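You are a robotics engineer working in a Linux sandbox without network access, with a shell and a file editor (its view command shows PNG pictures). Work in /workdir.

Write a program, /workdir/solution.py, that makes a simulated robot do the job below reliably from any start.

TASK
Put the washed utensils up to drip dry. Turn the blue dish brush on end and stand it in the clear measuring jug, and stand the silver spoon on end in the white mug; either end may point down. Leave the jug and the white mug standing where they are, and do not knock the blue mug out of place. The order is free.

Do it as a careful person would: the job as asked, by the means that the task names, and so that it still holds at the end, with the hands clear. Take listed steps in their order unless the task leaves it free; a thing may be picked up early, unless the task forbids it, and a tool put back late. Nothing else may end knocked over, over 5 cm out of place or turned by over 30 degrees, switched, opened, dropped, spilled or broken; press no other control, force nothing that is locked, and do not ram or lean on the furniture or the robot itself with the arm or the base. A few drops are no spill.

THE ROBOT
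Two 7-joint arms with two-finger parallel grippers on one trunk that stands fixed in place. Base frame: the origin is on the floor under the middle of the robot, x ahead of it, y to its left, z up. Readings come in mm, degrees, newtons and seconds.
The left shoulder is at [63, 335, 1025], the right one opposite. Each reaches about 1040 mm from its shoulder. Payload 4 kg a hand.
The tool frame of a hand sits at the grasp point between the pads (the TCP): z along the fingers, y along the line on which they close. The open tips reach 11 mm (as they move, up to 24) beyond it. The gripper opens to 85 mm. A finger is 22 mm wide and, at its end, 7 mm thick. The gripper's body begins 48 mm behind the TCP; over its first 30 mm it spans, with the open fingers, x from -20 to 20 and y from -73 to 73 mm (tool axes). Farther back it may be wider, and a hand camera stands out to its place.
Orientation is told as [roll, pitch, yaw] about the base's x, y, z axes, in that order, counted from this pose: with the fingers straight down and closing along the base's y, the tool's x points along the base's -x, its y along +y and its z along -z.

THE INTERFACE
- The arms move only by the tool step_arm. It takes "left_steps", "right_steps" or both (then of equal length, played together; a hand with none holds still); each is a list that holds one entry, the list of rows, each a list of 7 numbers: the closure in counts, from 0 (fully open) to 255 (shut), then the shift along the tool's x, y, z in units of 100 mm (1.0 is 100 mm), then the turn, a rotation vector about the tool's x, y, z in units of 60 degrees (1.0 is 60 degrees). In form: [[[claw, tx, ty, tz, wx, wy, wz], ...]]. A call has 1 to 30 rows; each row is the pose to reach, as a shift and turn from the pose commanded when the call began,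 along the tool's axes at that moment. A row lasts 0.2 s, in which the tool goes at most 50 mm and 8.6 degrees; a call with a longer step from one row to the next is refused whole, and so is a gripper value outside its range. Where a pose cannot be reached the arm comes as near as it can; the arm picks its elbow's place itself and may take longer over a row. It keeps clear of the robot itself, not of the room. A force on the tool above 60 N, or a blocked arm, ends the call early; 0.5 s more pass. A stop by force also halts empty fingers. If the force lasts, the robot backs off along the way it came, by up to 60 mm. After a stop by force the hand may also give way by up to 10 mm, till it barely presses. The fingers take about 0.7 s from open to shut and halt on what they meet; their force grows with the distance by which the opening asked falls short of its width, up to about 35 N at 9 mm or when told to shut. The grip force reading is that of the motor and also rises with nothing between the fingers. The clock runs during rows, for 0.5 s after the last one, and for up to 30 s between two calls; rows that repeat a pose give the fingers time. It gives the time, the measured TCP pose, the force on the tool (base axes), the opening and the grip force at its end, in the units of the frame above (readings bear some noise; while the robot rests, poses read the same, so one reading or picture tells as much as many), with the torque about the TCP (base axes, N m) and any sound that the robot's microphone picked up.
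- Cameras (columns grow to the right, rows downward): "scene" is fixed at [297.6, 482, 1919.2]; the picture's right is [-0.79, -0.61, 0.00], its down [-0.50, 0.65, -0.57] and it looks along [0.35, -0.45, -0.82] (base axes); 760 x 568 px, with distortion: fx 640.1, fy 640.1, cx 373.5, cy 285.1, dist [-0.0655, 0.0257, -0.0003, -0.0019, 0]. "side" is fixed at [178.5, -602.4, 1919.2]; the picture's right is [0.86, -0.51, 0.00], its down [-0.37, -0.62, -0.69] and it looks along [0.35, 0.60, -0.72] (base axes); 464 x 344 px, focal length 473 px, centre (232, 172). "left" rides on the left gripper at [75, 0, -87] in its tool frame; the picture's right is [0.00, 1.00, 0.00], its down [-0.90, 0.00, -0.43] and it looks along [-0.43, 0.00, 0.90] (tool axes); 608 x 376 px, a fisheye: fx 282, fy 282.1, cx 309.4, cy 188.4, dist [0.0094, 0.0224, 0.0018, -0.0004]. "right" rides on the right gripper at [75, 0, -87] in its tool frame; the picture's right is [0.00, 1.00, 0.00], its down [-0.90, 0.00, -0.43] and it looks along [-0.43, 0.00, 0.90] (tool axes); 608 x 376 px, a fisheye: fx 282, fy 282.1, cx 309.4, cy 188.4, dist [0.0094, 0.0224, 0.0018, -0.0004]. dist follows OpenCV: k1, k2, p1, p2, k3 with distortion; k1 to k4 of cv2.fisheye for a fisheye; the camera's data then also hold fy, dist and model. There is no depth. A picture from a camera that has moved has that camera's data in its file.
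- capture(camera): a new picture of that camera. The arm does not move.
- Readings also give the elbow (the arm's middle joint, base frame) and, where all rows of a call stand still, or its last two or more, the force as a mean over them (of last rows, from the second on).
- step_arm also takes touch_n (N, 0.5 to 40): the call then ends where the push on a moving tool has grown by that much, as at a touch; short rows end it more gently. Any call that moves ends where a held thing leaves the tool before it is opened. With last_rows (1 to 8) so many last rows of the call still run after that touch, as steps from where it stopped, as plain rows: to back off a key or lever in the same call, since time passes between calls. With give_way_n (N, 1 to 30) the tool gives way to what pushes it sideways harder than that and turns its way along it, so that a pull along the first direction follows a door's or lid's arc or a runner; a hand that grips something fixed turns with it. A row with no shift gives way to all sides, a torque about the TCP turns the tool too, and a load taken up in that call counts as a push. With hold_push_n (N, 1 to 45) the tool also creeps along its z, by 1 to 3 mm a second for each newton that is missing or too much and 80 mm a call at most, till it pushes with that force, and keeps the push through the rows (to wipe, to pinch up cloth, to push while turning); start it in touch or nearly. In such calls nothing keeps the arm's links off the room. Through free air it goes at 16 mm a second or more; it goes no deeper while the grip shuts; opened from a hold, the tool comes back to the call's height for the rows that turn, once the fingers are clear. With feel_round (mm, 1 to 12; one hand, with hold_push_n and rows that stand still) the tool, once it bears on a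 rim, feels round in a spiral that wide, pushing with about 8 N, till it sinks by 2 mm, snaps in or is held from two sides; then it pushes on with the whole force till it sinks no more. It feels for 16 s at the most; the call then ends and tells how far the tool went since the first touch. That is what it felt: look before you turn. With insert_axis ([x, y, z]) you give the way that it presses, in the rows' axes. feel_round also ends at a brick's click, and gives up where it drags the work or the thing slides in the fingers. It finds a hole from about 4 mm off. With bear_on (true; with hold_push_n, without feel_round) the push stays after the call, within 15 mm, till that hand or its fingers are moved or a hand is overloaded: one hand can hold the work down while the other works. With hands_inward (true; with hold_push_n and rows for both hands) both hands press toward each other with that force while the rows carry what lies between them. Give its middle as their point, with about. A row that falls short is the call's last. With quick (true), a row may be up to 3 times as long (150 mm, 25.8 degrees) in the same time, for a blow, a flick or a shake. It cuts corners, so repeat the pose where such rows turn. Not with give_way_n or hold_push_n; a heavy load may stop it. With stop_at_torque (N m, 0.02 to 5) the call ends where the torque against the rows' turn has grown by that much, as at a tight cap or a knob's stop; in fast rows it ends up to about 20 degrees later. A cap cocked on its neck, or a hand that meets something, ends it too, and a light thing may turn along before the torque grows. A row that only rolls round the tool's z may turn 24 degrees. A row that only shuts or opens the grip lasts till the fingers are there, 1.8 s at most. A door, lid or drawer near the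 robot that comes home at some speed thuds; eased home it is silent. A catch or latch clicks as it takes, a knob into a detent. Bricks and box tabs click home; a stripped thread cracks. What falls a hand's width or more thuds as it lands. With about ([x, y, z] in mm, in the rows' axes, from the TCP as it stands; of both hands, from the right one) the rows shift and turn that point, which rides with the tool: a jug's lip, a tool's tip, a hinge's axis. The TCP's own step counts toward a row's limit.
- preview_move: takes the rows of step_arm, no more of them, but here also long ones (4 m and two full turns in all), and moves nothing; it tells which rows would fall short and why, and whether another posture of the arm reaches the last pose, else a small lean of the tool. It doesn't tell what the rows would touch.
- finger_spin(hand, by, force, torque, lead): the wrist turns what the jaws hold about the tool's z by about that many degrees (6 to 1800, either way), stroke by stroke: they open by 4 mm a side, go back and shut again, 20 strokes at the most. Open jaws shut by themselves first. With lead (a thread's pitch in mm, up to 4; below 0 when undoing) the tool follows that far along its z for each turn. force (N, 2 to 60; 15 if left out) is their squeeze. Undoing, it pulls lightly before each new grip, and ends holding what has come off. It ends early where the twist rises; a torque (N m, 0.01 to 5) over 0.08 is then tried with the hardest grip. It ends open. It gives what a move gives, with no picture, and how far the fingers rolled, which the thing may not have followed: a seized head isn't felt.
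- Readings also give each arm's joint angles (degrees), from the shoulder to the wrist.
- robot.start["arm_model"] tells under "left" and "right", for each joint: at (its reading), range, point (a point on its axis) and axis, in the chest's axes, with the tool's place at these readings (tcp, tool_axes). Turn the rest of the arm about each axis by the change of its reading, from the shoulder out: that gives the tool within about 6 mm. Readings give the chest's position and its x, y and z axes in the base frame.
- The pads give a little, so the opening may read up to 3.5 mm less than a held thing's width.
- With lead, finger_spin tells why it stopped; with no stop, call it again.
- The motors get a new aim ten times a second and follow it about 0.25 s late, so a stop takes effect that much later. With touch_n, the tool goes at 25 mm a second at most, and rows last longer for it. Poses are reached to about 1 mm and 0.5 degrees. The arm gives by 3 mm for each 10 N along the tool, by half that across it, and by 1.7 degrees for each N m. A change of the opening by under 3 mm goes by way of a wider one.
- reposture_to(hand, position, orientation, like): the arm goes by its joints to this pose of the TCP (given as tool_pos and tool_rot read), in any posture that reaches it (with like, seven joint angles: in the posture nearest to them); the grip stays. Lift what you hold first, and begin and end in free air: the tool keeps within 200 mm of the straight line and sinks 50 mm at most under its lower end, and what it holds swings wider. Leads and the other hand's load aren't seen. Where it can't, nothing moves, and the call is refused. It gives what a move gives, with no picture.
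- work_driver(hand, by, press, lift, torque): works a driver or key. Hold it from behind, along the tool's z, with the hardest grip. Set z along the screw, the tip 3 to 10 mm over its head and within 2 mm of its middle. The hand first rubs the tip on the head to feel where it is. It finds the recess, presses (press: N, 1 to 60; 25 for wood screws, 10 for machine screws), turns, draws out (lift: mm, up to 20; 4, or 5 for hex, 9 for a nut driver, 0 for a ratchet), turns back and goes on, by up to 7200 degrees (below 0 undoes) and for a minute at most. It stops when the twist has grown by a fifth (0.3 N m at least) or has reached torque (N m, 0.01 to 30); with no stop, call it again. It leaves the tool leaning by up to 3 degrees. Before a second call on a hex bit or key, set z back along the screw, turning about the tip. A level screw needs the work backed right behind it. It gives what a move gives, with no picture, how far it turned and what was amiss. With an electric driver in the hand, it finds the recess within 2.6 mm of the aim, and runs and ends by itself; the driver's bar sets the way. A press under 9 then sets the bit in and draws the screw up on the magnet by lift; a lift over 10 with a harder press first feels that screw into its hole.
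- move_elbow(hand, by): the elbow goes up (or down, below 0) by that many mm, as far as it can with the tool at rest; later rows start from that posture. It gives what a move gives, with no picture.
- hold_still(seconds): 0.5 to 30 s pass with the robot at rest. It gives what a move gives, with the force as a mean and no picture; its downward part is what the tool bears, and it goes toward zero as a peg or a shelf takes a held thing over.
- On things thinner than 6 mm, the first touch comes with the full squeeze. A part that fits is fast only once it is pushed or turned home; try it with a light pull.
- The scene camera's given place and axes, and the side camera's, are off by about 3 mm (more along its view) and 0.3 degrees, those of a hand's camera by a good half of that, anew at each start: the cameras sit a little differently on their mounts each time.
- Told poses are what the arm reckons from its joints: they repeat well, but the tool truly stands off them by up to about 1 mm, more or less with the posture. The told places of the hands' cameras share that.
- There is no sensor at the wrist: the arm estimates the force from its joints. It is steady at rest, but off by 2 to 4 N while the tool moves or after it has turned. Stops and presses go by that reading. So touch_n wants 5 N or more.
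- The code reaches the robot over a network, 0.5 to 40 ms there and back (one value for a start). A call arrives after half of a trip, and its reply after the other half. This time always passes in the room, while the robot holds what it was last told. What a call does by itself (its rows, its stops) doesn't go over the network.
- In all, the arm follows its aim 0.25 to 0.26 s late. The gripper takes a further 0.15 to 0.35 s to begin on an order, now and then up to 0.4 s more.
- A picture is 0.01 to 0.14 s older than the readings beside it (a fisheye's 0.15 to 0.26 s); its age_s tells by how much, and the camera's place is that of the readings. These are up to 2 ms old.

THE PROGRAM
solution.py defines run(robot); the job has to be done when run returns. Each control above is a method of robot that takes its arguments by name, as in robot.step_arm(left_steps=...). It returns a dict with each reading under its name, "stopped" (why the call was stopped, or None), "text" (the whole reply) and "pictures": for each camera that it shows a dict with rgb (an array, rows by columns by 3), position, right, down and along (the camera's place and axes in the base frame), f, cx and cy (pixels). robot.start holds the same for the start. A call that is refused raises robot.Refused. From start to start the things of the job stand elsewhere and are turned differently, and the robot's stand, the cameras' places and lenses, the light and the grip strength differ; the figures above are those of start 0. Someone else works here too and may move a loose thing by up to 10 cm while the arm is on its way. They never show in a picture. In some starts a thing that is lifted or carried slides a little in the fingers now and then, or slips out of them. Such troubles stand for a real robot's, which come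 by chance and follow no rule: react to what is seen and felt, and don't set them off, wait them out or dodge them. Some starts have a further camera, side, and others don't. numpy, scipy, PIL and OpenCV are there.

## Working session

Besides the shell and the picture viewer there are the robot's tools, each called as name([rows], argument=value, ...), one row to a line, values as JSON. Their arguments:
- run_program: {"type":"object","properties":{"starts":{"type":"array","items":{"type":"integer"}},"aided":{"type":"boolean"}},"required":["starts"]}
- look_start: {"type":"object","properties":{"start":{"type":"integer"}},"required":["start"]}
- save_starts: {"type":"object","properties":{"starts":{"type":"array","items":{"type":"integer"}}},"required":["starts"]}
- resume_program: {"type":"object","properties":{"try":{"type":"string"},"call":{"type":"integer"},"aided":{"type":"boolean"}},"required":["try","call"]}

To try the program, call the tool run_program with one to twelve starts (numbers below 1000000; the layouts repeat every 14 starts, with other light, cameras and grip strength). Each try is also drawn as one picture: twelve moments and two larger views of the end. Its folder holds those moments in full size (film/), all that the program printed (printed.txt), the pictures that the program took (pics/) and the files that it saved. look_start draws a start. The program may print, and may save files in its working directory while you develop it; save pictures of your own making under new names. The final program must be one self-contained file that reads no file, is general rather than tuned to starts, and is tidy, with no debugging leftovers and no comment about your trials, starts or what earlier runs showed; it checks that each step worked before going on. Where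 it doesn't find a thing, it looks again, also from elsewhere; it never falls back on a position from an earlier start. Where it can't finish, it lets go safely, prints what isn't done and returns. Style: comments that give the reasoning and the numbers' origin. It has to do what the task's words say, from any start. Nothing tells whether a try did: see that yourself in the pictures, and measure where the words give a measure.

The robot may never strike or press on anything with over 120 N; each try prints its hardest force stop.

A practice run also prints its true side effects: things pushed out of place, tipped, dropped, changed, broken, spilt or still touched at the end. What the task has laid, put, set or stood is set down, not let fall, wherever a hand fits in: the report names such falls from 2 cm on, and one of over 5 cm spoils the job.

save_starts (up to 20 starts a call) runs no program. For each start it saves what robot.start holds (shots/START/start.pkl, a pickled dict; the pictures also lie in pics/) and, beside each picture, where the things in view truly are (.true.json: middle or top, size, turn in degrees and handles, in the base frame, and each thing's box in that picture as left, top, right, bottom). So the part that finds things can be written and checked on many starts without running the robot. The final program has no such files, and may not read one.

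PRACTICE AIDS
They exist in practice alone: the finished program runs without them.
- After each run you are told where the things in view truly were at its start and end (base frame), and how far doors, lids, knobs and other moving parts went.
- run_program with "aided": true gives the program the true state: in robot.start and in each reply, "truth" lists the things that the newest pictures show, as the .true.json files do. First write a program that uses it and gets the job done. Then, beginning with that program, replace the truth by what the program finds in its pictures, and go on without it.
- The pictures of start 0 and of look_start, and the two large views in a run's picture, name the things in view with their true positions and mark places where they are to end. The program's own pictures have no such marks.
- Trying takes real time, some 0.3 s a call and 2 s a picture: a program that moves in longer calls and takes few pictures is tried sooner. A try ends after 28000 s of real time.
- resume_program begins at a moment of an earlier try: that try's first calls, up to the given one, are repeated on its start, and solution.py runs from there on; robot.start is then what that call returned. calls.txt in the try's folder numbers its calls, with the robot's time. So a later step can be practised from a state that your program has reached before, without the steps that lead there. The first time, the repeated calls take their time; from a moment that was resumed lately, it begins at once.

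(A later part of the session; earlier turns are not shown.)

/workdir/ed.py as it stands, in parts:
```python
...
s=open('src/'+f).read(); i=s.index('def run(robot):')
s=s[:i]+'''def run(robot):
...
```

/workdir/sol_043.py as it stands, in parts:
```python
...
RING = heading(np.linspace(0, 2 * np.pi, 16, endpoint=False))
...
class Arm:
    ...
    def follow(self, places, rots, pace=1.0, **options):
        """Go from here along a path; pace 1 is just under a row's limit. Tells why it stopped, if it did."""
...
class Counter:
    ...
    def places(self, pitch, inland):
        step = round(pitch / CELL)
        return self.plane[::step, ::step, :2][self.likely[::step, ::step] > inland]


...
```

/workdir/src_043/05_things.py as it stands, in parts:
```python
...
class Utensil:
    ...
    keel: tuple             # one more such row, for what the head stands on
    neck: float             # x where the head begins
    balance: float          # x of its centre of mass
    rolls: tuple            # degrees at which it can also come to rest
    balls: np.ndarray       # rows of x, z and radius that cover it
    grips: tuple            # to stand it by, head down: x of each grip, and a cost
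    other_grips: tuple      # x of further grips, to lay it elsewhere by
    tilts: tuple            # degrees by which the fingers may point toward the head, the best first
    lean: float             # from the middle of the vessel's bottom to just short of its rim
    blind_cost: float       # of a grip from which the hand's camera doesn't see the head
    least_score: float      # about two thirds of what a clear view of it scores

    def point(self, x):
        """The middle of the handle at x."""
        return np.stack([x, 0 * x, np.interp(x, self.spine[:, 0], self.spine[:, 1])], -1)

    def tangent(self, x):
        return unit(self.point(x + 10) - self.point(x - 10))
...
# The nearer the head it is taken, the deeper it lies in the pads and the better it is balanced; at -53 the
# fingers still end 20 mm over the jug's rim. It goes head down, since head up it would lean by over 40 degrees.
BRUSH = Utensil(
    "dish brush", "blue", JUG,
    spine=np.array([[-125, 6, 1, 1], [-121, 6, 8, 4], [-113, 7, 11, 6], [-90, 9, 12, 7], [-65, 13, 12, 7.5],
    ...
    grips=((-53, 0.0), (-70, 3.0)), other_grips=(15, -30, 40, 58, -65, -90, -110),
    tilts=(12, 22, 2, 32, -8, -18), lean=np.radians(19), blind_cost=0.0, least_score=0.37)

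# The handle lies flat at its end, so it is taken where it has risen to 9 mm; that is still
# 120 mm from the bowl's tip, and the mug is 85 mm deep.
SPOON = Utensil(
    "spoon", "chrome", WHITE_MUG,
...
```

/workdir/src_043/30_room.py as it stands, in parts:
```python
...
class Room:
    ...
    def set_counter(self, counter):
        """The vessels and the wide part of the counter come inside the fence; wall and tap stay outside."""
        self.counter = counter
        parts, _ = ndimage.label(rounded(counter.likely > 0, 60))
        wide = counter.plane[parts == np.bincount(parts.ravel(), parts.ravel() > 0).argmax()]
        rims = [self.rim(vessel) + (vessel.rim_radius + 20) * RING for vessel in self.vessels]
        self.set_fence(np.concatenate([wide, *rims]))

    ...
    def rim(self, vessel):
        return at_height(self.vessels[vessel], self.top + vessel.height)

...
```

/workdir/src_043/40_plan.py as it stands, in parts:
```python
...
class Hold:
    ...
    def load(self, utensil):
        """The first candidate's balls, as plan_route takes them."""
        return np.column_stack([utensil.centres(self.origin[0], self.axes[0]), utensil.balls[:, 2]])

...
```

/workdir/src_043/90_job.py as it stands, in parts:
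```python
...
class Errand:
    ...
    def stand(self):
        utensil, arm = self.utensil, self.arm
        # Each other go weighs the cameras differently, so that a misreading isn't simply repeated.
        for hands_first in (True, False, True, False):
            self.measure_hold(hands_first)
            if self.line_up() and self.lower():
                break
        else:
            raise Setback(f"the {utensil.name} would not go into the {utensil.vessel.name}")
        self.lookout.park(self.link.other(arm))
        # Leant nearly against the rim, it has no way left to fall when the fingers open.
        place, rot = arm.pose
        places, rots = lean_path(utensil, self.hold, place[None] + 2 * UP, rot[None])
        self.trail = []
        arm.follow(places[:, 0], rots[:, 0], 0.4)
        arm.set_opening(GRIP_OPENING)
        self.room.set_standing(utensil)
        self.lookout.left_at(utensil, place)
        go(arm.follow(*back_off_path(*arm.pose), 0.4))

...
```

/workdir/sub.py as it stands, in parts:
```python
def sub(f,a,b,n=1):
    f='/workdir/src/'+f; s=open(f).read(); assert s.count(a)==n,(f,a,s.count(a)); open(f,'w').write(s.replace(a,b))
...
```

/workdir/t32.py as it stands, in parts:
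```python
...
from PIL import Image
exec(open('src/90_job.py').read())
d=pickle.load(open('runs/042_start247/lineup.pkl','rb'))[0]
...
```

```bash
cd /workdir && ls runs/043_start251/film; python3 - <<'E'
import cv2,glob,numpy as np
ims=[]
for d in sorted(glob.glob('runs/043_start*')):
    f=sorted(glob.glob(d+'/film/*'))
    f=[x for x in f if x.endswith(('png','jpg'))]
    im=cv2.imread(sorted(glob.glob(d+'/pics/*_scene.png'))[-1]); im=cv2.resize(im,(456,341),interpolation=cv2.INTER_AREA)
    cv2.putText(im,d[-3:],(5,22),0,.8,(0,0,255),2); ims.append(im)
cv2.imwrite('v/end043.png',np.vstack([np.hstack(ims[i:i+3]) for i in (0,3,6,9)]))
E
cut -c1-110 runs/043_start261/calls.txt | grep -v -E "capture|hold_still" | tr '\n' ';' | cut -c1-2500
```

```text
00_0s.png
01_27s.png
02_83s.png
03_112s.png
04_146s.png
05_184s.png
06_211s.png
07_264s.png
08_315s.png
09_352s.png
10_416s.png
11_469s.png
1 3.4 s step_arm;2 6.4 s step_arm;3 10.0 s step_arm;4 14.1 s step_arm;8 18.1 s step_arm;11 21.3 s step_arm;14 24.4 s step_arm;15 29.1 s step_arm;18 32.0 s step_arm;21 37.9 s step_arm;22 69.4 s step_arm;23 71.7 s step_arm;24 75.9 s step_arm;27 80.5 s step_arm;28 85.5 s step_arm;34 103.8 s step_arm;35 108.9 s step_arm;36 113.8 s step_arm;37 120.4 s step_arm;42 133.3 s step_arm;43 137.8 s step_arm;44 138.9 s step_arm;45 139.6 s step_arm;46 141.2 s step_arm;47 142.2 s step_arm;48 145.8 s step_arm;49 147.5 s step_arm;50 148.6 s step_arm;51 152.1 s step_arm;54 155.5 s step_arm;57 160.0 s step_arm;58 162.5 s step_arm;64 179.5 s step_arm;69 190.9 s step_arm;70 195.4 s step_arm;71 196.4 s step_arm;72 197.1 s step_arm;73 198.7 s step_arm;74 199.8 s step_arm;75 208.5 s step_arm;81 215.3 s step_arm;82 221.9 s step_arm;83 227.2 s step_arm;84 228.4 s step_arm;89 232.3 s step_arm;90 234.4 s step_arm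;91 236.3 s step_arm;92 237.2 s step_arm;93 238.8 s step_arm;94 243.6 s step_arm;97 248.7 s step_arm;98 252.1 s step_arm;103 256.1 s step_arm;106 262.9 s step_arm;107 266.7 s step_arm;110 269.7 s step_arm;116 279.6 s step_arm;121 283.8 s step_arm;122 288.4 s step_arm;123 289.6 s step_arm;124 290.3 s step_arm;125 291.8 s step_arm;126 292.9 s step_arm;127 297.5 s step_arm;128 299.0 s step_arm;129 300.3 s step_arm;130 303.4 s step_arm;133 306.3 s step_arm;139 318.7 s step_arm;140 325.0 s step_arm;145 329.9 s step_arm;146 334.2 s step_arm;147 335.3 s step_arm;148 336.0 s step_arm;149 338.2 s step_arm;150 339.3 s step_arm;151 346.1 s step_arm;152 350.0 s step_arm;153 353.4 s step_arm;159 357.5 s step_arm;160 361.8 s step_arm;161 365.6 s step_arm;162 366.6 s step_arm;167 371.6 s step_arm;168 373.5 s step_arm;169 375.0 s step_arm;170 376.8 s step_arm;171 380.0 s step_arm;172 382.7 s step_arm;173 386.6 s step_arm;178 390.9 s step_arm;181 397.6 s step_arm;182 400.6 s step_arm;187 404.3 s step_arm;190 411.6 s step_arm;
```

View /workdir/v/end043.png

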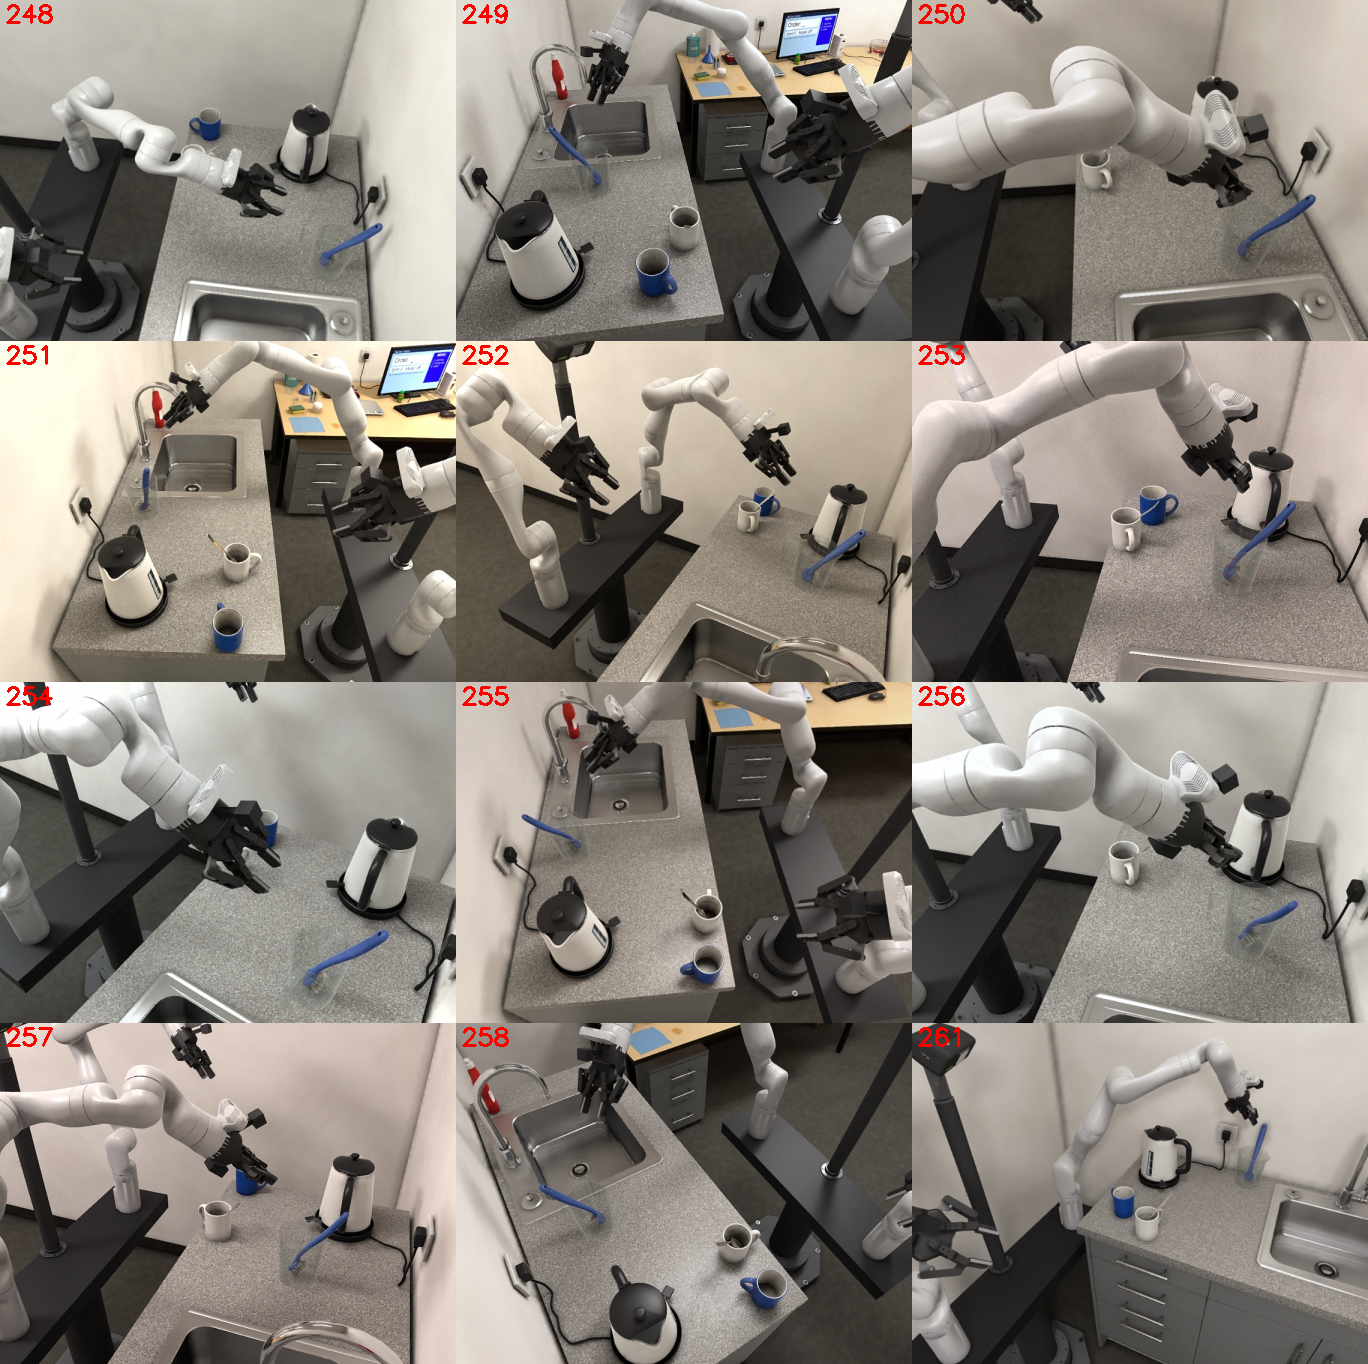

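View /workdir/runs/043_start261/film.png

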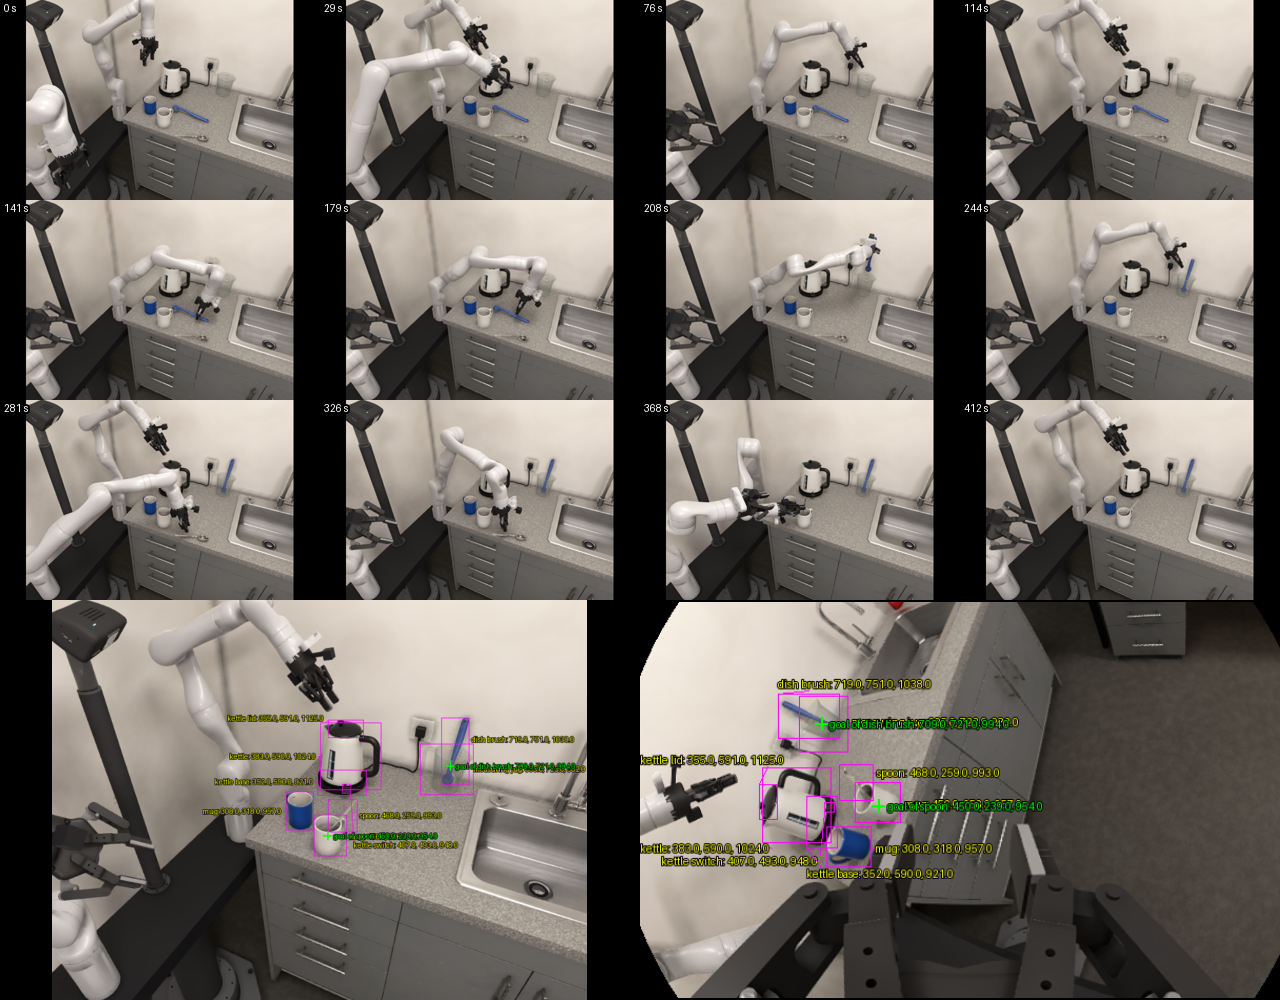

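```bash
cd /workdir && cat > solution.py <<'E'
def run(robot):
    print(robot.start["text"])
E
ls runs/043_start251/pics | grep png | tr '\n' ' '; echo; ls runs/043_start258/pics | grep png | tr '\n' ' '; echo; cut -c1-110 runs/043_start258/calls.txt | grep -v -E "capture|hold_still" | sed 's/ s step_arm//' | tr '\n' ';'
```

```text
000_left.png 000_right.png 000_scene.png 000_side.png 008_left.png 009_right.png 013_left.png 016_left.png 021_right.png 025_right.png 033_right.png 037_left.png 038_right.png 039_scene.png 040_side.png 046_left.png 047_scene.png 048_side.png 064_left.png 065_right.png 066_scene.png 067_side.png 081_right.png 084_left.png 085_right.png 086_scene.png 087_side.png 092_left.png 093_scene.png 094_side.png 108_right.png 111_left.png 112_right.png 113_scene.png 114_side.png 119_left.png 120_scene.png 121_side.png 135_left.png 136_right.png 137_scene.png 138_side.png 145_right.png 146_scene.png 147_side.png 156_right.png 157_scene.png 158_side.png 161_right.png 164_right.png 168_left.png 169_right.png 170_scene.png 171_side.png 175_right.png 176_scene.png 177_side.png 189_right.png 190_left.png 191_scene.png 192_side.png 198_left.png 199_scene.png 200_side.png 209_left.png 210_scene.png 211_side.png 214_left.png 218_right.png 219_scene.png 220_side.png 223_right.png 
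000_left.png 000_right.png 000_scene.png 000_side.png 008_left.png 009_right.png 013_left.png 016_left.png 021_right.png 025_right.png 033_right.png 037_left.png 038_right.png 039_scene.png 040_side.png 046_left.png 047_scene.png 048_side.png 064_left.png 065_right.png 066_scene.png 067_side.png 074_right.png 075_scene.png 076_side.png 086_right.png 087_scene.png 088_side.png 091_right.png 095_right.png 099_left.png 100_right.png 101_scene.png 102_side.png 107_right.png 108_scene.png 109_side.png 120_right.png 125_left.png 126_right.png 127_scene.png 128_side.png 133_right.png 134_scene.png 135_side.png 146_right.png 147_left.png 148_scene.png 149_side.png 157_left.png 158_scene.png 159_side.png 168_left.png 169_scene.png 170_side.png 173_left.png 177_right.png 178_scene.png 179_side.png 182_right.png 
1 3.3;2 6.2;3 9.4;4 12.3;8 17.7;11 21.1;14 25.9;15 29.5;18 33.3;21 37.7;22 69.2;23 70.8;24 75.3;27 79.8;33 98.8;34 104.7;39 116.2;40 120.8;41 121.9;42 122.6;43 124.0;44 125.1;45 131.5;46 135.4;47 139.8;48 142.6;54 147.6;55 153.7;56 159.2;57 160.5;62 168.4;63 170.4;64 171.7;65 173.4;66 178.8;67 182.2;72 186.7;75 194.2;78 199.0;79 202.8;85 214.6;86 221.2;91 226.2;92 230.7;93 231.7;94 232.4;95 233.9;96 235.7;97 236.8;98 240.3;101 245.0;102 248.2;108 260.0;109 266.0;114 270.2;115 274.6;116 275.7;117 276.4;118 278.5;119 279.6;120 287.8;121 289.8;127 295.2;128 296.1;129 300.4;130 304.6;131 305.6;136 309.7;137 311.2;138 313.2;139 317.0;140 320.1;141 323.1;146 327.7;149 332.7;150 336.2;155 340.0;158 347.1;
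```

resume_program(try="043_start261", call=91)

```text
start 261: the program ran to its end; ended at 236 s after 0 calls; force stops 0; side effects: none; picture: runs/044_start261/film.png
truly, at the start (base frame, mm): dish brush middle [567.0, 377.0, 930.0], turned 177.0 degrees; measuring jug middle [695.0, 723.0, 982.0], turned 171.0 degrees; spoon middle [635.0, 202.0, 919.0], turned 12.0 degrees; mug middle [456.0, 256.0, 957.0], turned 69.0 degrees; mug middle [308.0, 318.0, 957.0], turned 153.0 degrees; kettle lid middle [355.0, 591.0, 1125.0], turned to -0.0 degrees (shut 0.0, open 82.0); kettle switch middle [407.0, 493.0, 948.0], turned to 0.0 degrees (shut 0.0, open 14.0); kettle middle [383.0, 590.0, 1024.0], turned 0.0 degrees; kettle base middle [352.0, 590.0, 921.0], turned 0.0 degrees
truly, at the end (base frame, mm): dish brush middle [719.0, 751.0, 1038.0], turned -99.0 degrees; measuring jug middle [695.0, 723.0, 982.0], turned 171.0 degrees; spoon middle [635.0, 202.0, 919.0], turned 12.0 degrees; mug middle [456.0, 256.0, 957.0], turned 69.0 degrees; mug middle [308.0, 318.0, 957.0], turned 153.0 degrees; kettle base plug middle [580.0, 785.0, 1080.0], turned 0.0 degrees; kettle base cord middle [497.0, 749.0, 937.0]; plug middle [902.0, 714.0, 926.0], turned 0.0 degrees; kettle lid middle [355.0, 591.0, 1125.0], turned to -0.0 degrees (shut 0.0, open 82.0); tap spout middle [1092.0, 642.0, 1182.0], turned to 0.0 degrees (shut 0.0, open 60.0); kettle middle [383.0, 590.0, 1024.0], turned 0.0 degrees; kettle switch middle [407.0, 493.0, 948.0], turned to 0.0 degrees (shut 0.0, open 14.0)
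truly, parts that move: kettle lid turns from 0 (shut) to 82 (open) degrees: -0 at the start, -0 to -0 on the way, -0 at the end; kettle switch turns from 0 (shut) to 14 (open) degrees: 0 at the start, 0 to 0 on the way, 0 at the end; tap spout turns from 0 (shut) to 60 (open) degrees: 0 at the start, 0 to 0 on the way, 0 at the end; top sink unit drawer slides from 0 (shut) to 475 (open) mm: 0 at the start, 0 to 0 on the way, 0 at the end; second sink unit drawer slides from 0 (shut) to 475 (open) mm: 0 at the start, 0 to 0 on the way, 0 at the end
time: 236.3
left_tool_pos: [705.5, 711.6, 1180.3]
left_tool_rot: [0.9, 53.1, -97.7]
left_contact_force: [0.2, -0.9, -0.6]
left_wrist_torque: [0.23, -0.13, -0.11]
left_gripper_width: 43.9
left_finger_force: 0.0
left_joint angles: [-1.2, 50.9, 47.4, 31.5, 7.5, 74.4, -57.2]
left_elbow: [389.1, 345.0, 1286.8]
right_tool_pos: [384.8, -316.6, 1329.0]
right_tool_rot: [-42.4, 37.7, 169.2]
right_contact_force: [2.3, 1.0, 2.0]
right_wrist_torque: [0.01, 0.71, 0.38]
right_gripper_width: 43.9
right_finger_force: 0.0
right_joint angles: [-1.8, -15.4, 30.6, 89.0, -44.7, 89.5, 30.9]
right_elbow: [-49.0, -333.0, 1431.0]
left joints allow a turn about the tool's z of: [240.0, -120.0]
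chest position: [0.1, -0.0, 1024.9]
chest axes: [[1.0, 0.0, 0.0], [0.0, 1.0, 0.0], [0.0, 0.0, 1.0]]
```

```bash
cd /workdir && cp sol_043.py solution.py
```

```text
(no output)
```

```bash
cd /workdir && cat > solution.py <<'E'
def run(robot):
    print("\n".join(l for l in robot.start["text"].splitlines() if not l.startswith(("right", "chest"))))
E
python3 - <<'E'
import cv2,numpy as np
def row(d,ks): return np.hstack([cv2.resize(cv2.imread('runs/%s/pics/%s.png'%(d,k)),(456,282),interpolation=cv2.INTER_AREA) for k in ks])
cv2.imwrite('v/t043.png',np.vstack([row('043_start251',['046_left','064_left','065_right']),row('043_start251',['119_left','135_left','136_right']),row('043_start258',['107_right','126_right','133_right'])]))
E
```

```text
(no output)
```

resume_program(try="043_start261", call=89)

```text
start 261: the program ran to its end; ended at 232 s after 0 calls; force stops 0; side effects: dish brush is still touched; picture: runs/045_start261/film.png
truly, at the start (base frame, mm): dish brush middle [567.0, 377.0, 930.0], turned 177.0 degrees; measuring jug middle [695.0, 723.0, 982.0], turned 171.0 degrees; spoon middle [635.0, 202.0, 919.0], turned 12.0 degrees; mug middle [456.0, 256.0, 957.0], turned 69.0 degrees; mug middle [308.0, 318.0, 957.0], turned 153.0 degrees; kettle lid middle [355.0, 591.0, 1125.0], turned to -0.0 degrees (shut 0.0, open 82.0); kettle switch middle [407.0, 493.0, 948.0], turned to 0.0 degrees (shut 0.0, open 14.0); kettle middle [383.0, 590.0, 1024.0], turned 0.0 degrees; kettle base middle [352.0, 590.0, 921.0], turned 0.0 degrees
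truly, at the end (base frame, mm): dish brush middle [718.0, 751.0, 1038.0], turned -98.0 degrees; measuring jug middle [695.0, 723.0, 982.0], turned 171.0 degrees; spoon middle [635.0, 202.0, 919.0], turned 12.0 degrees; mug middle [456.0, 256.0, 957.0], turned 69.0 degrees; mug middle [308.0, 318.0, 957.0], turned 153.0 degrees; kettle base plug middle [580.0, 785.0, 1080.0], turned 0.0 degrees; plug middle [902.0, 714.0, 926.0], turned 0.0 degrees; kettle base cord middle [497.0, 749.0, 937.0]; kettle middle [383.0, 590.0, 1024.0], turned 0.0 degrees; tap spout middle [1092.0, 642.0, 1182.0], turned to 0.0 degrees (shut 0.0, open 60.0); kettle lid middle [355.0, 591.0, 1125.0], turned to -0.0 degrees (shut 0.0, open 82.0); kettle switch middle [407.0, 493.0, 948.0], turned to 0.0 degrees (shut 0.0, open 14.0); kettle base middle [352.0, 590.0, 921.0], turned 0.0 degrees
truly, parts that move: kettle lid turns from 0 (shut) to 82 (open) degrees: -0 at the start, -0 to -0 on the way, -0 at the end; kettle switch turns from 0 (shut) to 14 (open) degrees: 0 at the start, 0 to 0 on the way, 0 at the end; tap spout turns from 0 (shut) to 60 (open) degrees: 0 at the start, 0 to 0 on the way, 0 at the end; top sink unit drawer slides from 0 (shut) to 475 (open) mm: 0 at the start, 0 to 0 on the way, 0 at the end; second sink unit drawer slides from 0 (shut) to 475 (open) mm: 0 at the start, 0 to 0 on the way, 0 at the end
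time: 232.3
left_tool_pos: [717.9, 759.9, 1101.5]
left_tool_rot: [1.0, 53.1, -98.1]
left_contact_force: [-4.4, -15.7, 7.1]
left_wrist_torque: [0.21, 0.1, -0.28]
left_gripper_width: 24.8
left_finger_force: 24.0
left_joint angles: [-3.7, 55.2, 46.9, 38.8, 6.4, 62.7, -59.5]
left_elbow: [407.1, 360.0, 1260.8]
left joints allow a turn about the tool's z of: [250.0, -130.0]
```

```bash
cd /workdir && cp sol_043.py solution.py
```

```text
(no output)
```

View /workdir/v/t043.png

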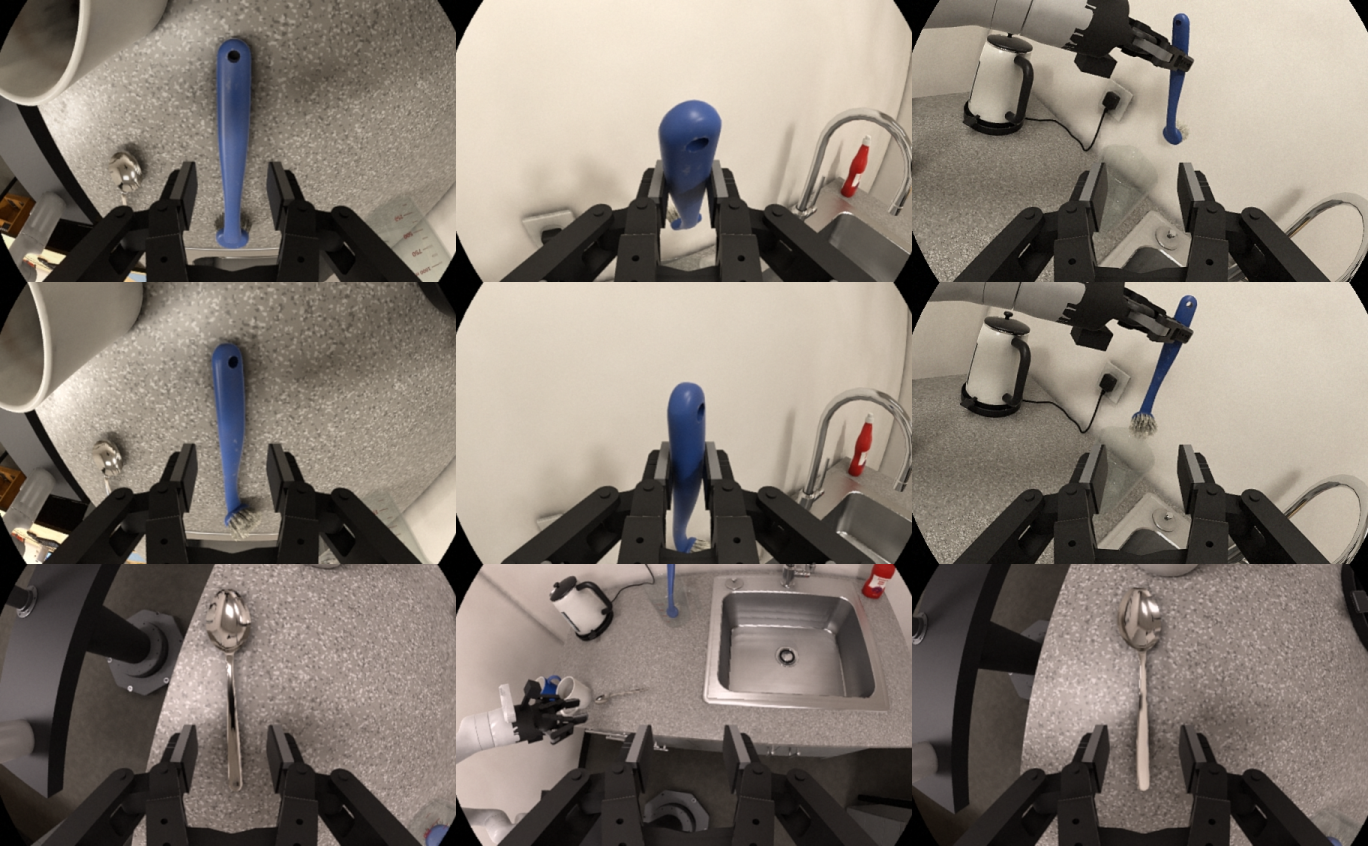

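```bash
cd /workdir && cat > solution.py <<'E'
def run(robot):
    print("\n".join(l for l in robot.start["text"].splitlines() if not l.startswith(("left", "chest"))))
E
python3 - <<'E'
import pickle,glob,numpy as np
for tag in ('lean dish brush','lean spoon'):
    out=[]
    for f in sorted(glob.glob('runs/01[2-5]_start*/data.pkl')):
        L=pickle.load(open(f,'rb'))
        for s in L:
            if s['tag']==tag:
                l=s['latest']; a=min(('left','right'),key=lambda a:l[a+'_gripper_width']); out.append(np.round(l[a+'_contact_force']).astype(int).tolist())
    print(tag,out)
E
sed -n 1,200p sim.py | cut -c1-220 | head -70
```

```text
lean dish brush [[-1, 1, -1], [-2, -1, -1], [-1, 0, 2], [0, -1, 0], [0, 0, 0], [2, 0, 2], [0, 1, 0], [-2, -1, 0], [-1, 0, -2], [-2, -1, 5], [-1, -1, 7], [-2, 0, 1], [-2, -1, -4], [-1, 0, 5]]
lean spoon [[-2, 0, 0], [0, 0, 0], [-1, 0, 6], [3, 0, 0], [-1, 2, 0], [-1, -1, 0], [-2, 0, -2], [1, 0, -1], [-2, -2, 5], [0, -2, -2], [2, 1, 5], [0, 0, -2], [2, 0, 1], [-3, -1, 0], [0, 0, 10]]
# kinematic stand-in for the robot, with sight replaced by the truth: finds dead ends of planning and job logic
import pickle,glob,time,sys,os,types,traceback,io,contextlib
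for f in sorted(glob.glob(os.environ.get('SRC','src')+'/*.py')): exec(compile(open(f).read(),f,'exec'))
WORLDS=pickle.load(open('v/worlds.pkl','rb')); VS={v.name:v for v in VESSELS}; US={u.name:u for u in (BRUSH,SPOON)}
class Fake:
    class Refused(Exception): pass
    def __init__(s,seed,wild):
        s.rng=r=np.random.default_rng(seed); n=seed%14; st=pickle.load(open('shots/%d/start.pkl'%(n+14*r.integers(4)),'rb'))
        s.start=st; s.link=Link(s); s.arms={a.name:a for a in s.link.arms}; s.q={a.name:a.joints for a in s.link.arms}
        for a in s.link.arms: a.low,a.high=a.low-0.03,a.high+0.03
        s.open={'left':85.,'right':85.}; s.t=0; s.log=[]; s.mingap=(99,'')
        w=WORLDS[n]; s.counter=Counter(w['plane'],w['bare']); s.room=Room(s.link); s.room.top=910.
        for k,p in w['vessels'].items(): s.room.set_vessel(VS[k],p.copy())
        s.room.set_counter(s.counter); s.lying={US[k]:p*[1,1,1,0] for k,p in w['lying'].items()}; s.standing=set(); s.held=None
        for u,p in s.lying.items(): s.room.set_lying(u,p)
        if wild:
            for th in (JUG,WHITE_MUG,BLUE_MUG,BRUSH,SPOON): s.shove(th,0,70,np.pi)
        s.moves=r.choice(3,p=[.4,.5,.1]); s.slip=r.choice([0,.012,.025]); s.start={**st,**s.readings()}
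    def fits(s,th,p,gap=8):
        if isinstance(th,Vessel):
            C=np.array([(*(p+o*heading(p[2]))[:2],915,r) for o,r,h in th.posts]); ok=s.counter.inland(C[:1])[0]>20 or norm(p[:2]-s.room.vessels[th][:2])<15
            return ok and (s.room.gaps(C[:,:3],C[:,3],(th,))>gap).all() and min(norm((p-a.shoulder)[:2]) for a in s.link.arms)<960
        c=th.centres(*th.lying_frames(p,910.)); return (s.room.gaps(c,th.balls[:,2],(th,))>gap).all() and s.counter.inland(c)[1:].min()>5 and s.counter.inland(c,True).max()>0
    def shove(s,th,lo,hi,ang):
        for _ in range(60):
            p=(s.room.vessels if isinstance(th,Vessel) else s.lying)[th].copy(); p[:2]+=s.rng.uniform(lo,hi)*heading(np.array(s.rng.uniform(0,7)))[:2]; p[2]+=s.rng.uniform(-ang,ang)
            if s.fits(th,p,15):
                if isinstance(th,Vessel): s.room.set_vessel(th,p)
                else: s.lying[th]=p; s.room.set_lying(th,p)
                return True
    def readings(s):
        out={'time':s.t,'stopped':None}
        for n,a in s.arms.items():
            p,R=a.forward(s.q[n])[:2]; out[n+'_tool_pos']=p.round(1); out[n+'_tool_rot']=Rotation.from_matrix(R@TOOL_AT_ZERO).as_euler('xyz',degrees=True).round(1)
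            out[n+'_joint angles']=np.degrees(s.q[n]).round(1); out[n+'_gripper_width']=s.open[n]
        s.link.latest=out; return out
    def hold_still(s,seconds): s.t+=1; return s.readings()
    def frame(s):
        u,n,o,A,_=s.held; p,R=s.arms[n].forward(s.q[n])[:2]; return p+R@o,R@A
    def inside(s,u,c): return norm(c[-1,:2]-s.room.vessels[u.vessel][:2])<u.vessel.foot_radius-8
    def release(s,slip):
        u,n,_,_,roll=s.held; o,A=s.frame(); c=u.centres(o,A); h=c[:,2].min()-910-u.balls[-1,2]; s.held=None; r=s.rng
        if s.inside(u,c) and A[2,0]<-.8: s.standing.add(u); s.room.set_standing(u); return
        if not slip and h>25: s.log.append('LETFALL%.0f'%h)
        for k in range(400):
            sp=(slip*.3*max(h,10))+k*.5; p=np.array([*(o[:2]+r.normal(size=2)*sp),bearing(A[:,0])+r.normal()*(sp/100+3*(abs(A[2,0])>.8)),roll])
            if slip and h>60: p[3]=np.radians(r.choice(u.rolls)) if r.random()<.35 else 0
            if s.fits(u,p,1): break
        s.lying[u]=p; s.room.set_lying(u,p)
    def touching(s,n):
        p,R=s.arms[n].forward(s.q[n])[:2]
        if s.held and s.held[1]==n:
            u=s.held[0]; c=u.centres(*s.frame())
            if s.inside(u,c): return c[-1,2]-u.balls[-1,2]<910+u.vessel.floor
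            return p[2]<s.grip_z
        return p[2]-fingertip_drop(np.arccos(min(1,-R[2,2])),22)<910+(0 if s.open[n]>1 else min([u.lying_frames(l,0.)[0][2]+15 for u,l in s.lying.items()],default=0)+10)
    def step_arm(s,left_steps=None,right_steps=None,touch_n=None,hold_push_n=None):
        n='left' if left_steps else 'right'; rows=np.array((left_steps or right_steps)[0]); a=s.arms[n]; p0,R0=a.forward(s.q[n])[:2]; stopped=None
        P=np.vstack([p0,p0+100*rows[:,1:4]@R0.T]); R=np.concatenate([R0[None],R0@turn(np.radians(60*rows[:,4:]))])
        if len(rows)>30 or norm(np.diff(P,axis=0)).max()>50 or np.degrees(norm(turn_vector(transposed(R[:-1])@R[1:]))).max()>8.6: raise s.Refused('row too long')
        if rows[0,0]<255:
            if s.held and s.held[1]==n: s.release(0)
            s.open[n]=85*(1-rows[0,0]/255)
        elif not s.held and s.open[n]>1:
            s.open[n]=0.
            for u,l in list(s.lying.items()):
                o,A=u.lying_frames(l,910.); x=((p0-o)@A)[0]; pt=o+A@u.point(x); off=(pt-p0)@R0
                if abs(x)<u.spine[-1,0] and abs(off[1])<20 and abs(off[0])<20 and abs(off[2])<35:
                    sk=np.arctan(np.tan(bearing(R0[:,1])+np.pi/2-l[2])); o,A=u.lying_frames(swung(l,np.array([x]),np.array([sk]))[0],910.); o=o-off[1]*R0[:,1]
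                    s.held=[u,n,(o-p0)@R0,R0.T@A,l[3]]; s.open[n]=float(u.width(x,R0[:,1]@A)); s.grip_z=p0[2]; del s.lying[u]; del s.room.posts[u]; s.slid=s.rng.random()<.5; break
```

resume_program(try="043_start258", call=95)

```text
start 258: the program ran to its end; ended at 234 s after 0 calls; force stops 0; side effects: none; picture: runs/046_start258/film.png
truly, at the start (base frame, mm): dish brush middle [680.0, -39.0, 930.0], turned -90.0 degrees; measuring jug middle [861.0, -175.0, 982.0], turned -106.0 degrees; spoon middle [528.0, -68.0, 919.0], turned 111.0 degrees; mug middle [546.0, 128.0, 957.0], turned 168.0 degrees; mug middle [581.0, 265.0, 957.0], turned -46.0 degrees
truly, at the end (base frame, mm): dish brush middle [898.0, -176.0, 1033.0], turned 160.0 degrees; measuring jug middle [861.0, -175.0, 982.0], turned -106.0 degrees; spoon middle [577.0, -28.0, 919.0], turned 107.0 degrees; mug middle [546.0, 128.0, 957.0], turned 168.0 degrees; mug middle [581.0, 265.0, 957.0], turned -46.0 degrees; top sink unit drawer middle [718.0, 87.0, 779.0], slid to 0.0 (shut 0.0, open 475.0); kettle switch middle [794.0, 142.0, 948.0], turned to 0.0 degrees (shut 0.0, open 14.0); second sink unit drawer middle [718.0, 87.0, 635.0], slid to 0.0 (shut 0.0, open 475.0); kettle middle [890.0, 166.0, 1024.0], turned -90.0 degrees
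truly, parts that move: kettle lid turns from 0 (shut) to 82 (open) degrees: -0 at the start, -0 to -0 on the way, -0 at the end; kettle switch turns from 0 (shut) to 14 (open) degrees: 0 at the start, 0 to 0 on the way, 0 at the end; tap spout turns from 0 (shut) to 60 (open) degrees: 0 at the start, 0 to 0 on the way, 0 at the end; top sink unit drawer slides from 0 (shut) to 475 (open) mm: 0 at the start, 0 to 0 on the way, 0 at the end; second sink unit drawer slides from 0 (shut) to 475 (open) mm: 0 at the start, 0 to 0 on the way, 0 at the end; third sink unit drawer slides from 0 (shut) to 475 (open) mm: 0 at the start, 0 to 0 on the way, 0 at the end
time: 233.9
right_tool_pos: [539.5, -97.9, 937.1]
right_tool_rot: [-0.2, 21.8, -69.1]
right_contact_force: [0.4, 0.0, -2.8]
right_mean force: [0.45, 0.06, -2.37]
right_wrist_torque: [0.42, 0.08, -0.13]
right_gripper_width: 0.0
right_finger_force: 30.6
right_joint angles: [22.3, 37.2, 15.5, 79.3, -32.3, 72.4, 113.6]
right_elbow: [299.1, -237.9, 1359.1]
right joints allow a turn about the tool's z of: [310.0, -130.0]
```

```bash
cd /workdir && cp sol_043.py solution.py
```

```text
(no output)
```

```bash
cd /workdir && cmp solution.py sol_043.py && diff -r src src_043 && echo intact; sed -n 70,140p sim.py | cut -c1-240
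```

```text
intact
                    s.held=[u,n,(o-p0)@R0,R0.T@A,l[3]]; s.open[n]=float(u.width(x,R0[:,1]@A)); s.grip_z=p0[2]; del s.lying[u]; del s.room.posts[u]; s.slid=s.rng.random()<.5; break
        if hold_push_n:
            tip=p0+24*R0[:,2]; dr=(P[-1]-p0)*[1,1,0]
            for u,l in s.lying.items():
                ends=u.balls[1,0],u.keel[0]
                for x in ends:
                    if norm(l[:2]+x*heading(l[2])[:2]-tip[:2])<18:
                        span=(2*x-sum(ends))*heading(l[2]); s.lying[u]=swung(l,np.array([x]),np.array([bearing(span+dr)-bearing(span)]))[0]+np.append(dr,0); s.room.set_lying(u,s.lying[u])
        for p,r in zip(P[1:],R[1:]):
            before=s.q[n]
            for _ in range(4): s.q[n],miss=a.step(s.q[n],p,r,relax=0.002*s.rng.normal())
            s.t+=.2; s.readings()
            F=s.room.fence; s.room.fence=F[:0]; g=s.room.arm_gap(a,s.q[n],tuple(s.lying)+tuple(s.standing),True,True); s.room.fence=F
            if g<s.mingap[0]: s.mingap=(g,'%s@%.0f'%(n,s.t))
            if touch_n and s.touching(n): s.q[n]=(before+s.q[n])/2; s.q[n]=before if s.touching(n) else s.q[n]; stopped='touch'; break
            if s.held and s.held[1]==n and p[2]>s.grip_z+10 and not touch_n:
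                if s.slid and s.rng.random()<.05:
                    s.slid=False; T=turn(np.array([0,s.rng.normal()*.12,0])); s.held[2:4]=T@(s.held[2]+s.held[3][:,0]*s.rng.uniform(0,8)),T@s.held[3]
                if s.rng.random()<s.slip: s.release(1); s.open[n]=0.; stopped='left the tool'; break
        s.t+=.5; return {**s.readings(),'stopped':stopped}
W=None
def _views(self,*arms,fixed=True):
    if sys._getframe(1).f_code.co_name in('check_vessels','take','locate') and W.moves and W.rng.random()<.3:
        th=[JUG,WHITE_MUG,*W.lying,*W.lying][W.rng.integers(2+2*len(W.lying))]
        if not any(u.vessel is th for u in W.standing):
            old=copy(W.room.vessels); ok=W.shove(th,30,100,.3)
            if isinstance(th,Vessel) and min(W.room.arm_gap(a,W.q[a.name],(BRUSH,SPOON),True,True) for a in W.link.arms)<10: W.room.set_vessel(th,old[th])
            elif ok: W.moves-=1; W.log.append('mv:'+th.name.split()[-1])
    return [types.SimpleNamespace(camera=a.name,eye=a.pose[0]) for a in arms if a]+[types.SimpleNamespace(camera='scene',eye=np.array([0,0,1900.]))]*fixed
Lookout.views=_views; Lookout.telling=lambda s,u,V:V
def map_counter(V,m): return W.counter
def find_vessel(v,V,top,places):
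    t=W.room.vessels.get(v)
    return (t[:2]+W.rng.normal(size=2)*1.5,.8) if t is not None and norm(places-t[:2]).min()<6 else (places[0],.1)
def find_handle(v,*a): return W.room.vessels[v][2],.3
def find_lying(u,V,room,ex,within):
    t=W.lying.get(u)
    return (t+W.rng.normal(size=4)*[1.5,1.5,.01,0],.6) if t is not None and (ex is None or norm(t[:2]-ex[:2])<within) else (ex if ex is not None else np.array([*W.counter.middle[:2],0,0]),.1)
def find_held(u,V,o,A,*a): return (*W.frame(),.7) if W.held else (o,A,0)
def standing_score(u,*a): return .7*(u in W.standing)
def _wrap(owner,name,after):
    f=getattr(owner,name)
    def g(*a,**k): r=f(*a,**k); after(r,*a,**k); return r
    setattr(owner,name,g)
_wrap(Errand,'approach',lambda r,s:W.log.append('drag?' if r is False else '%s%s%s%.0f'%(s.utensil.name[0],s.arm.name[0],'R' if s.way.spot is not None else '',s.way.cost)))
_wrap(Lookout,'aim',lambda r,*a,**k:r or k.get('only') or len(a)>4 or W.log.append('noaim'))
SHORT={'slipped':'slip','no longer':'moved','vessel has':'vmoved','neither arm':'NOWAY','no clear way on':'NOCARRY','close by':'CLOSE','would not go':'NOGO','fell short':'SHORT'}
def print_(t):
    if W.log[-6:]==['NOWAY']*6: raise RuntimeError('stuck')
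    if t.startswith('Setback'): W.log.append(next((v for k,v in SHORT.items() if k in t),t[9:60]))
    elif t.startswith('The arms'): W.log.append(t)
def episode(seed,wild):
    global W,print
    global MOST_GOES
    W=Fake(seed,wild); t0=time.time(); p=print; print=print_
    try: run(W)
    except RuntimeError: pass
    except Exception: W.log.append('CRASH '+traceback.format_exc()[-500:])
    if len(W.standing)<2 or 'NOWAY' in W.log or 'noaim' in W.log: pickle.dump(dict(n=seed%14,vessels={v.name:q for v,q in W.room.vessels.items()},lying={u.name:q for u,q in W.lying.items()},standing=[u.name for u in W.standing],latest=W.rea
    print=p; high=min(a.forward(W.q[a.name])[0][2] for a in W.link.arms)
    print('ok  ' if len(W.standing)==2 else 'FAIL',seed,'L%d'%(seed%14),'%.0fs'%(time.time()-t0),' '.join(W.log),'GAP%.0f%s'%W.mingap if W.mingap[0]<3 else '','UNPARKED' if high<1250 else '',flush=True)
if __name__=='__main__':
    for seed in eval(sys.argv[2]): episode(seed,int(sys.argv[1]))
```

```bash
cd /workdir && python3 - <<'E'
from sub import *
sub('05_things.py','''    lean: float             # from the middle of the vessel's bottom to just short of its rim
''','''    lean: float             # at which it is let go, its head on the middle of the vessel's bottom
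''')
sub('05_things.py','''# fingers still end 20 mm over the jug's rim. It goes head down, since head up it would lean by over 40 degrees.
''','''# fingers still end 20 mm over the jug's rim. It goes head down, since head up it would lean by over 40 degrees.
# Leant by 13 degrees, neither its upper end nor the fingertips stand out past the rim, where there may be a wall.
''')
sub('05_things.py','lean=np.radians(19)','lean=np.radians(13)')
sub('05_things.py','''# The handle lies flat at its end, so it is taken where it has risen to 9 mm; that is still
# 120 mm from the bowl's tip, and the mug is 85 mm deep.
''','''# The handle lies flat at its end, so it is taken where it has risen to 9 mm; that is still 120 mm from the
# bowl's tip, and the mug is 85 mm deep. Leant by 20 degrees, it is just short of the rim.
''')
sub('30_room.py','(vessel.rim_radius + 20) * RING','(vessel.rim_radius + 10) * RING')
sub('90_job.py','''        # Leant nearly against the rim, it has no way left to fall when the fingers open.
''','''        # Once leant, it only sinks onto the far rim when the fingers open. Its head may bear on the bottom with a few
        # newtons as it turns; at 10, the hand has met something and goes no farther.
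''')
sub('90_job.py','arm.follow(places[:, 0], rots[:, 0], 0.4)\n','arm.follow(places[:, 0], rots[:, 0], 0.2, touch_n=10)\n')
E
sh mk.sh final; python3 lint.py; cp solution.py sol_047.py; cp sol_043.py solution.py
export OMP_NUM_THREADS=1; (timeout 560 python3 sim.py 0 "range(0,28)" > v/s0.txt 2>&1 & timeout 560 python3 sim.py 1 "range(100,128)" > v/s1.txt 2>&1; wait); for f in v/s0.txt v/s1.txt; do echo $f $(grep -c '^ok' $f) $(wc -l < $f); grep -E "FAIL|NO|CRASH|GAP|UNPARK|SHORT|CLOSE|LETFALL" $f | cut -c1-200; done
```

```text
1865 solution.py
1866 lines; max 120
v/s0.txt 18 18
v/s1.txt 16 16
```

```bash
cd /workdir && cp sol_047.py solution.py && rm -rf src_047 && cp -r src src_047 && export OMP_NUM_THREADS=1 && (nohup nice python3 sim.py 1 "range(116,190)" > v/s2.txt 2>&1 &) ; echo started
```

```text
started
```

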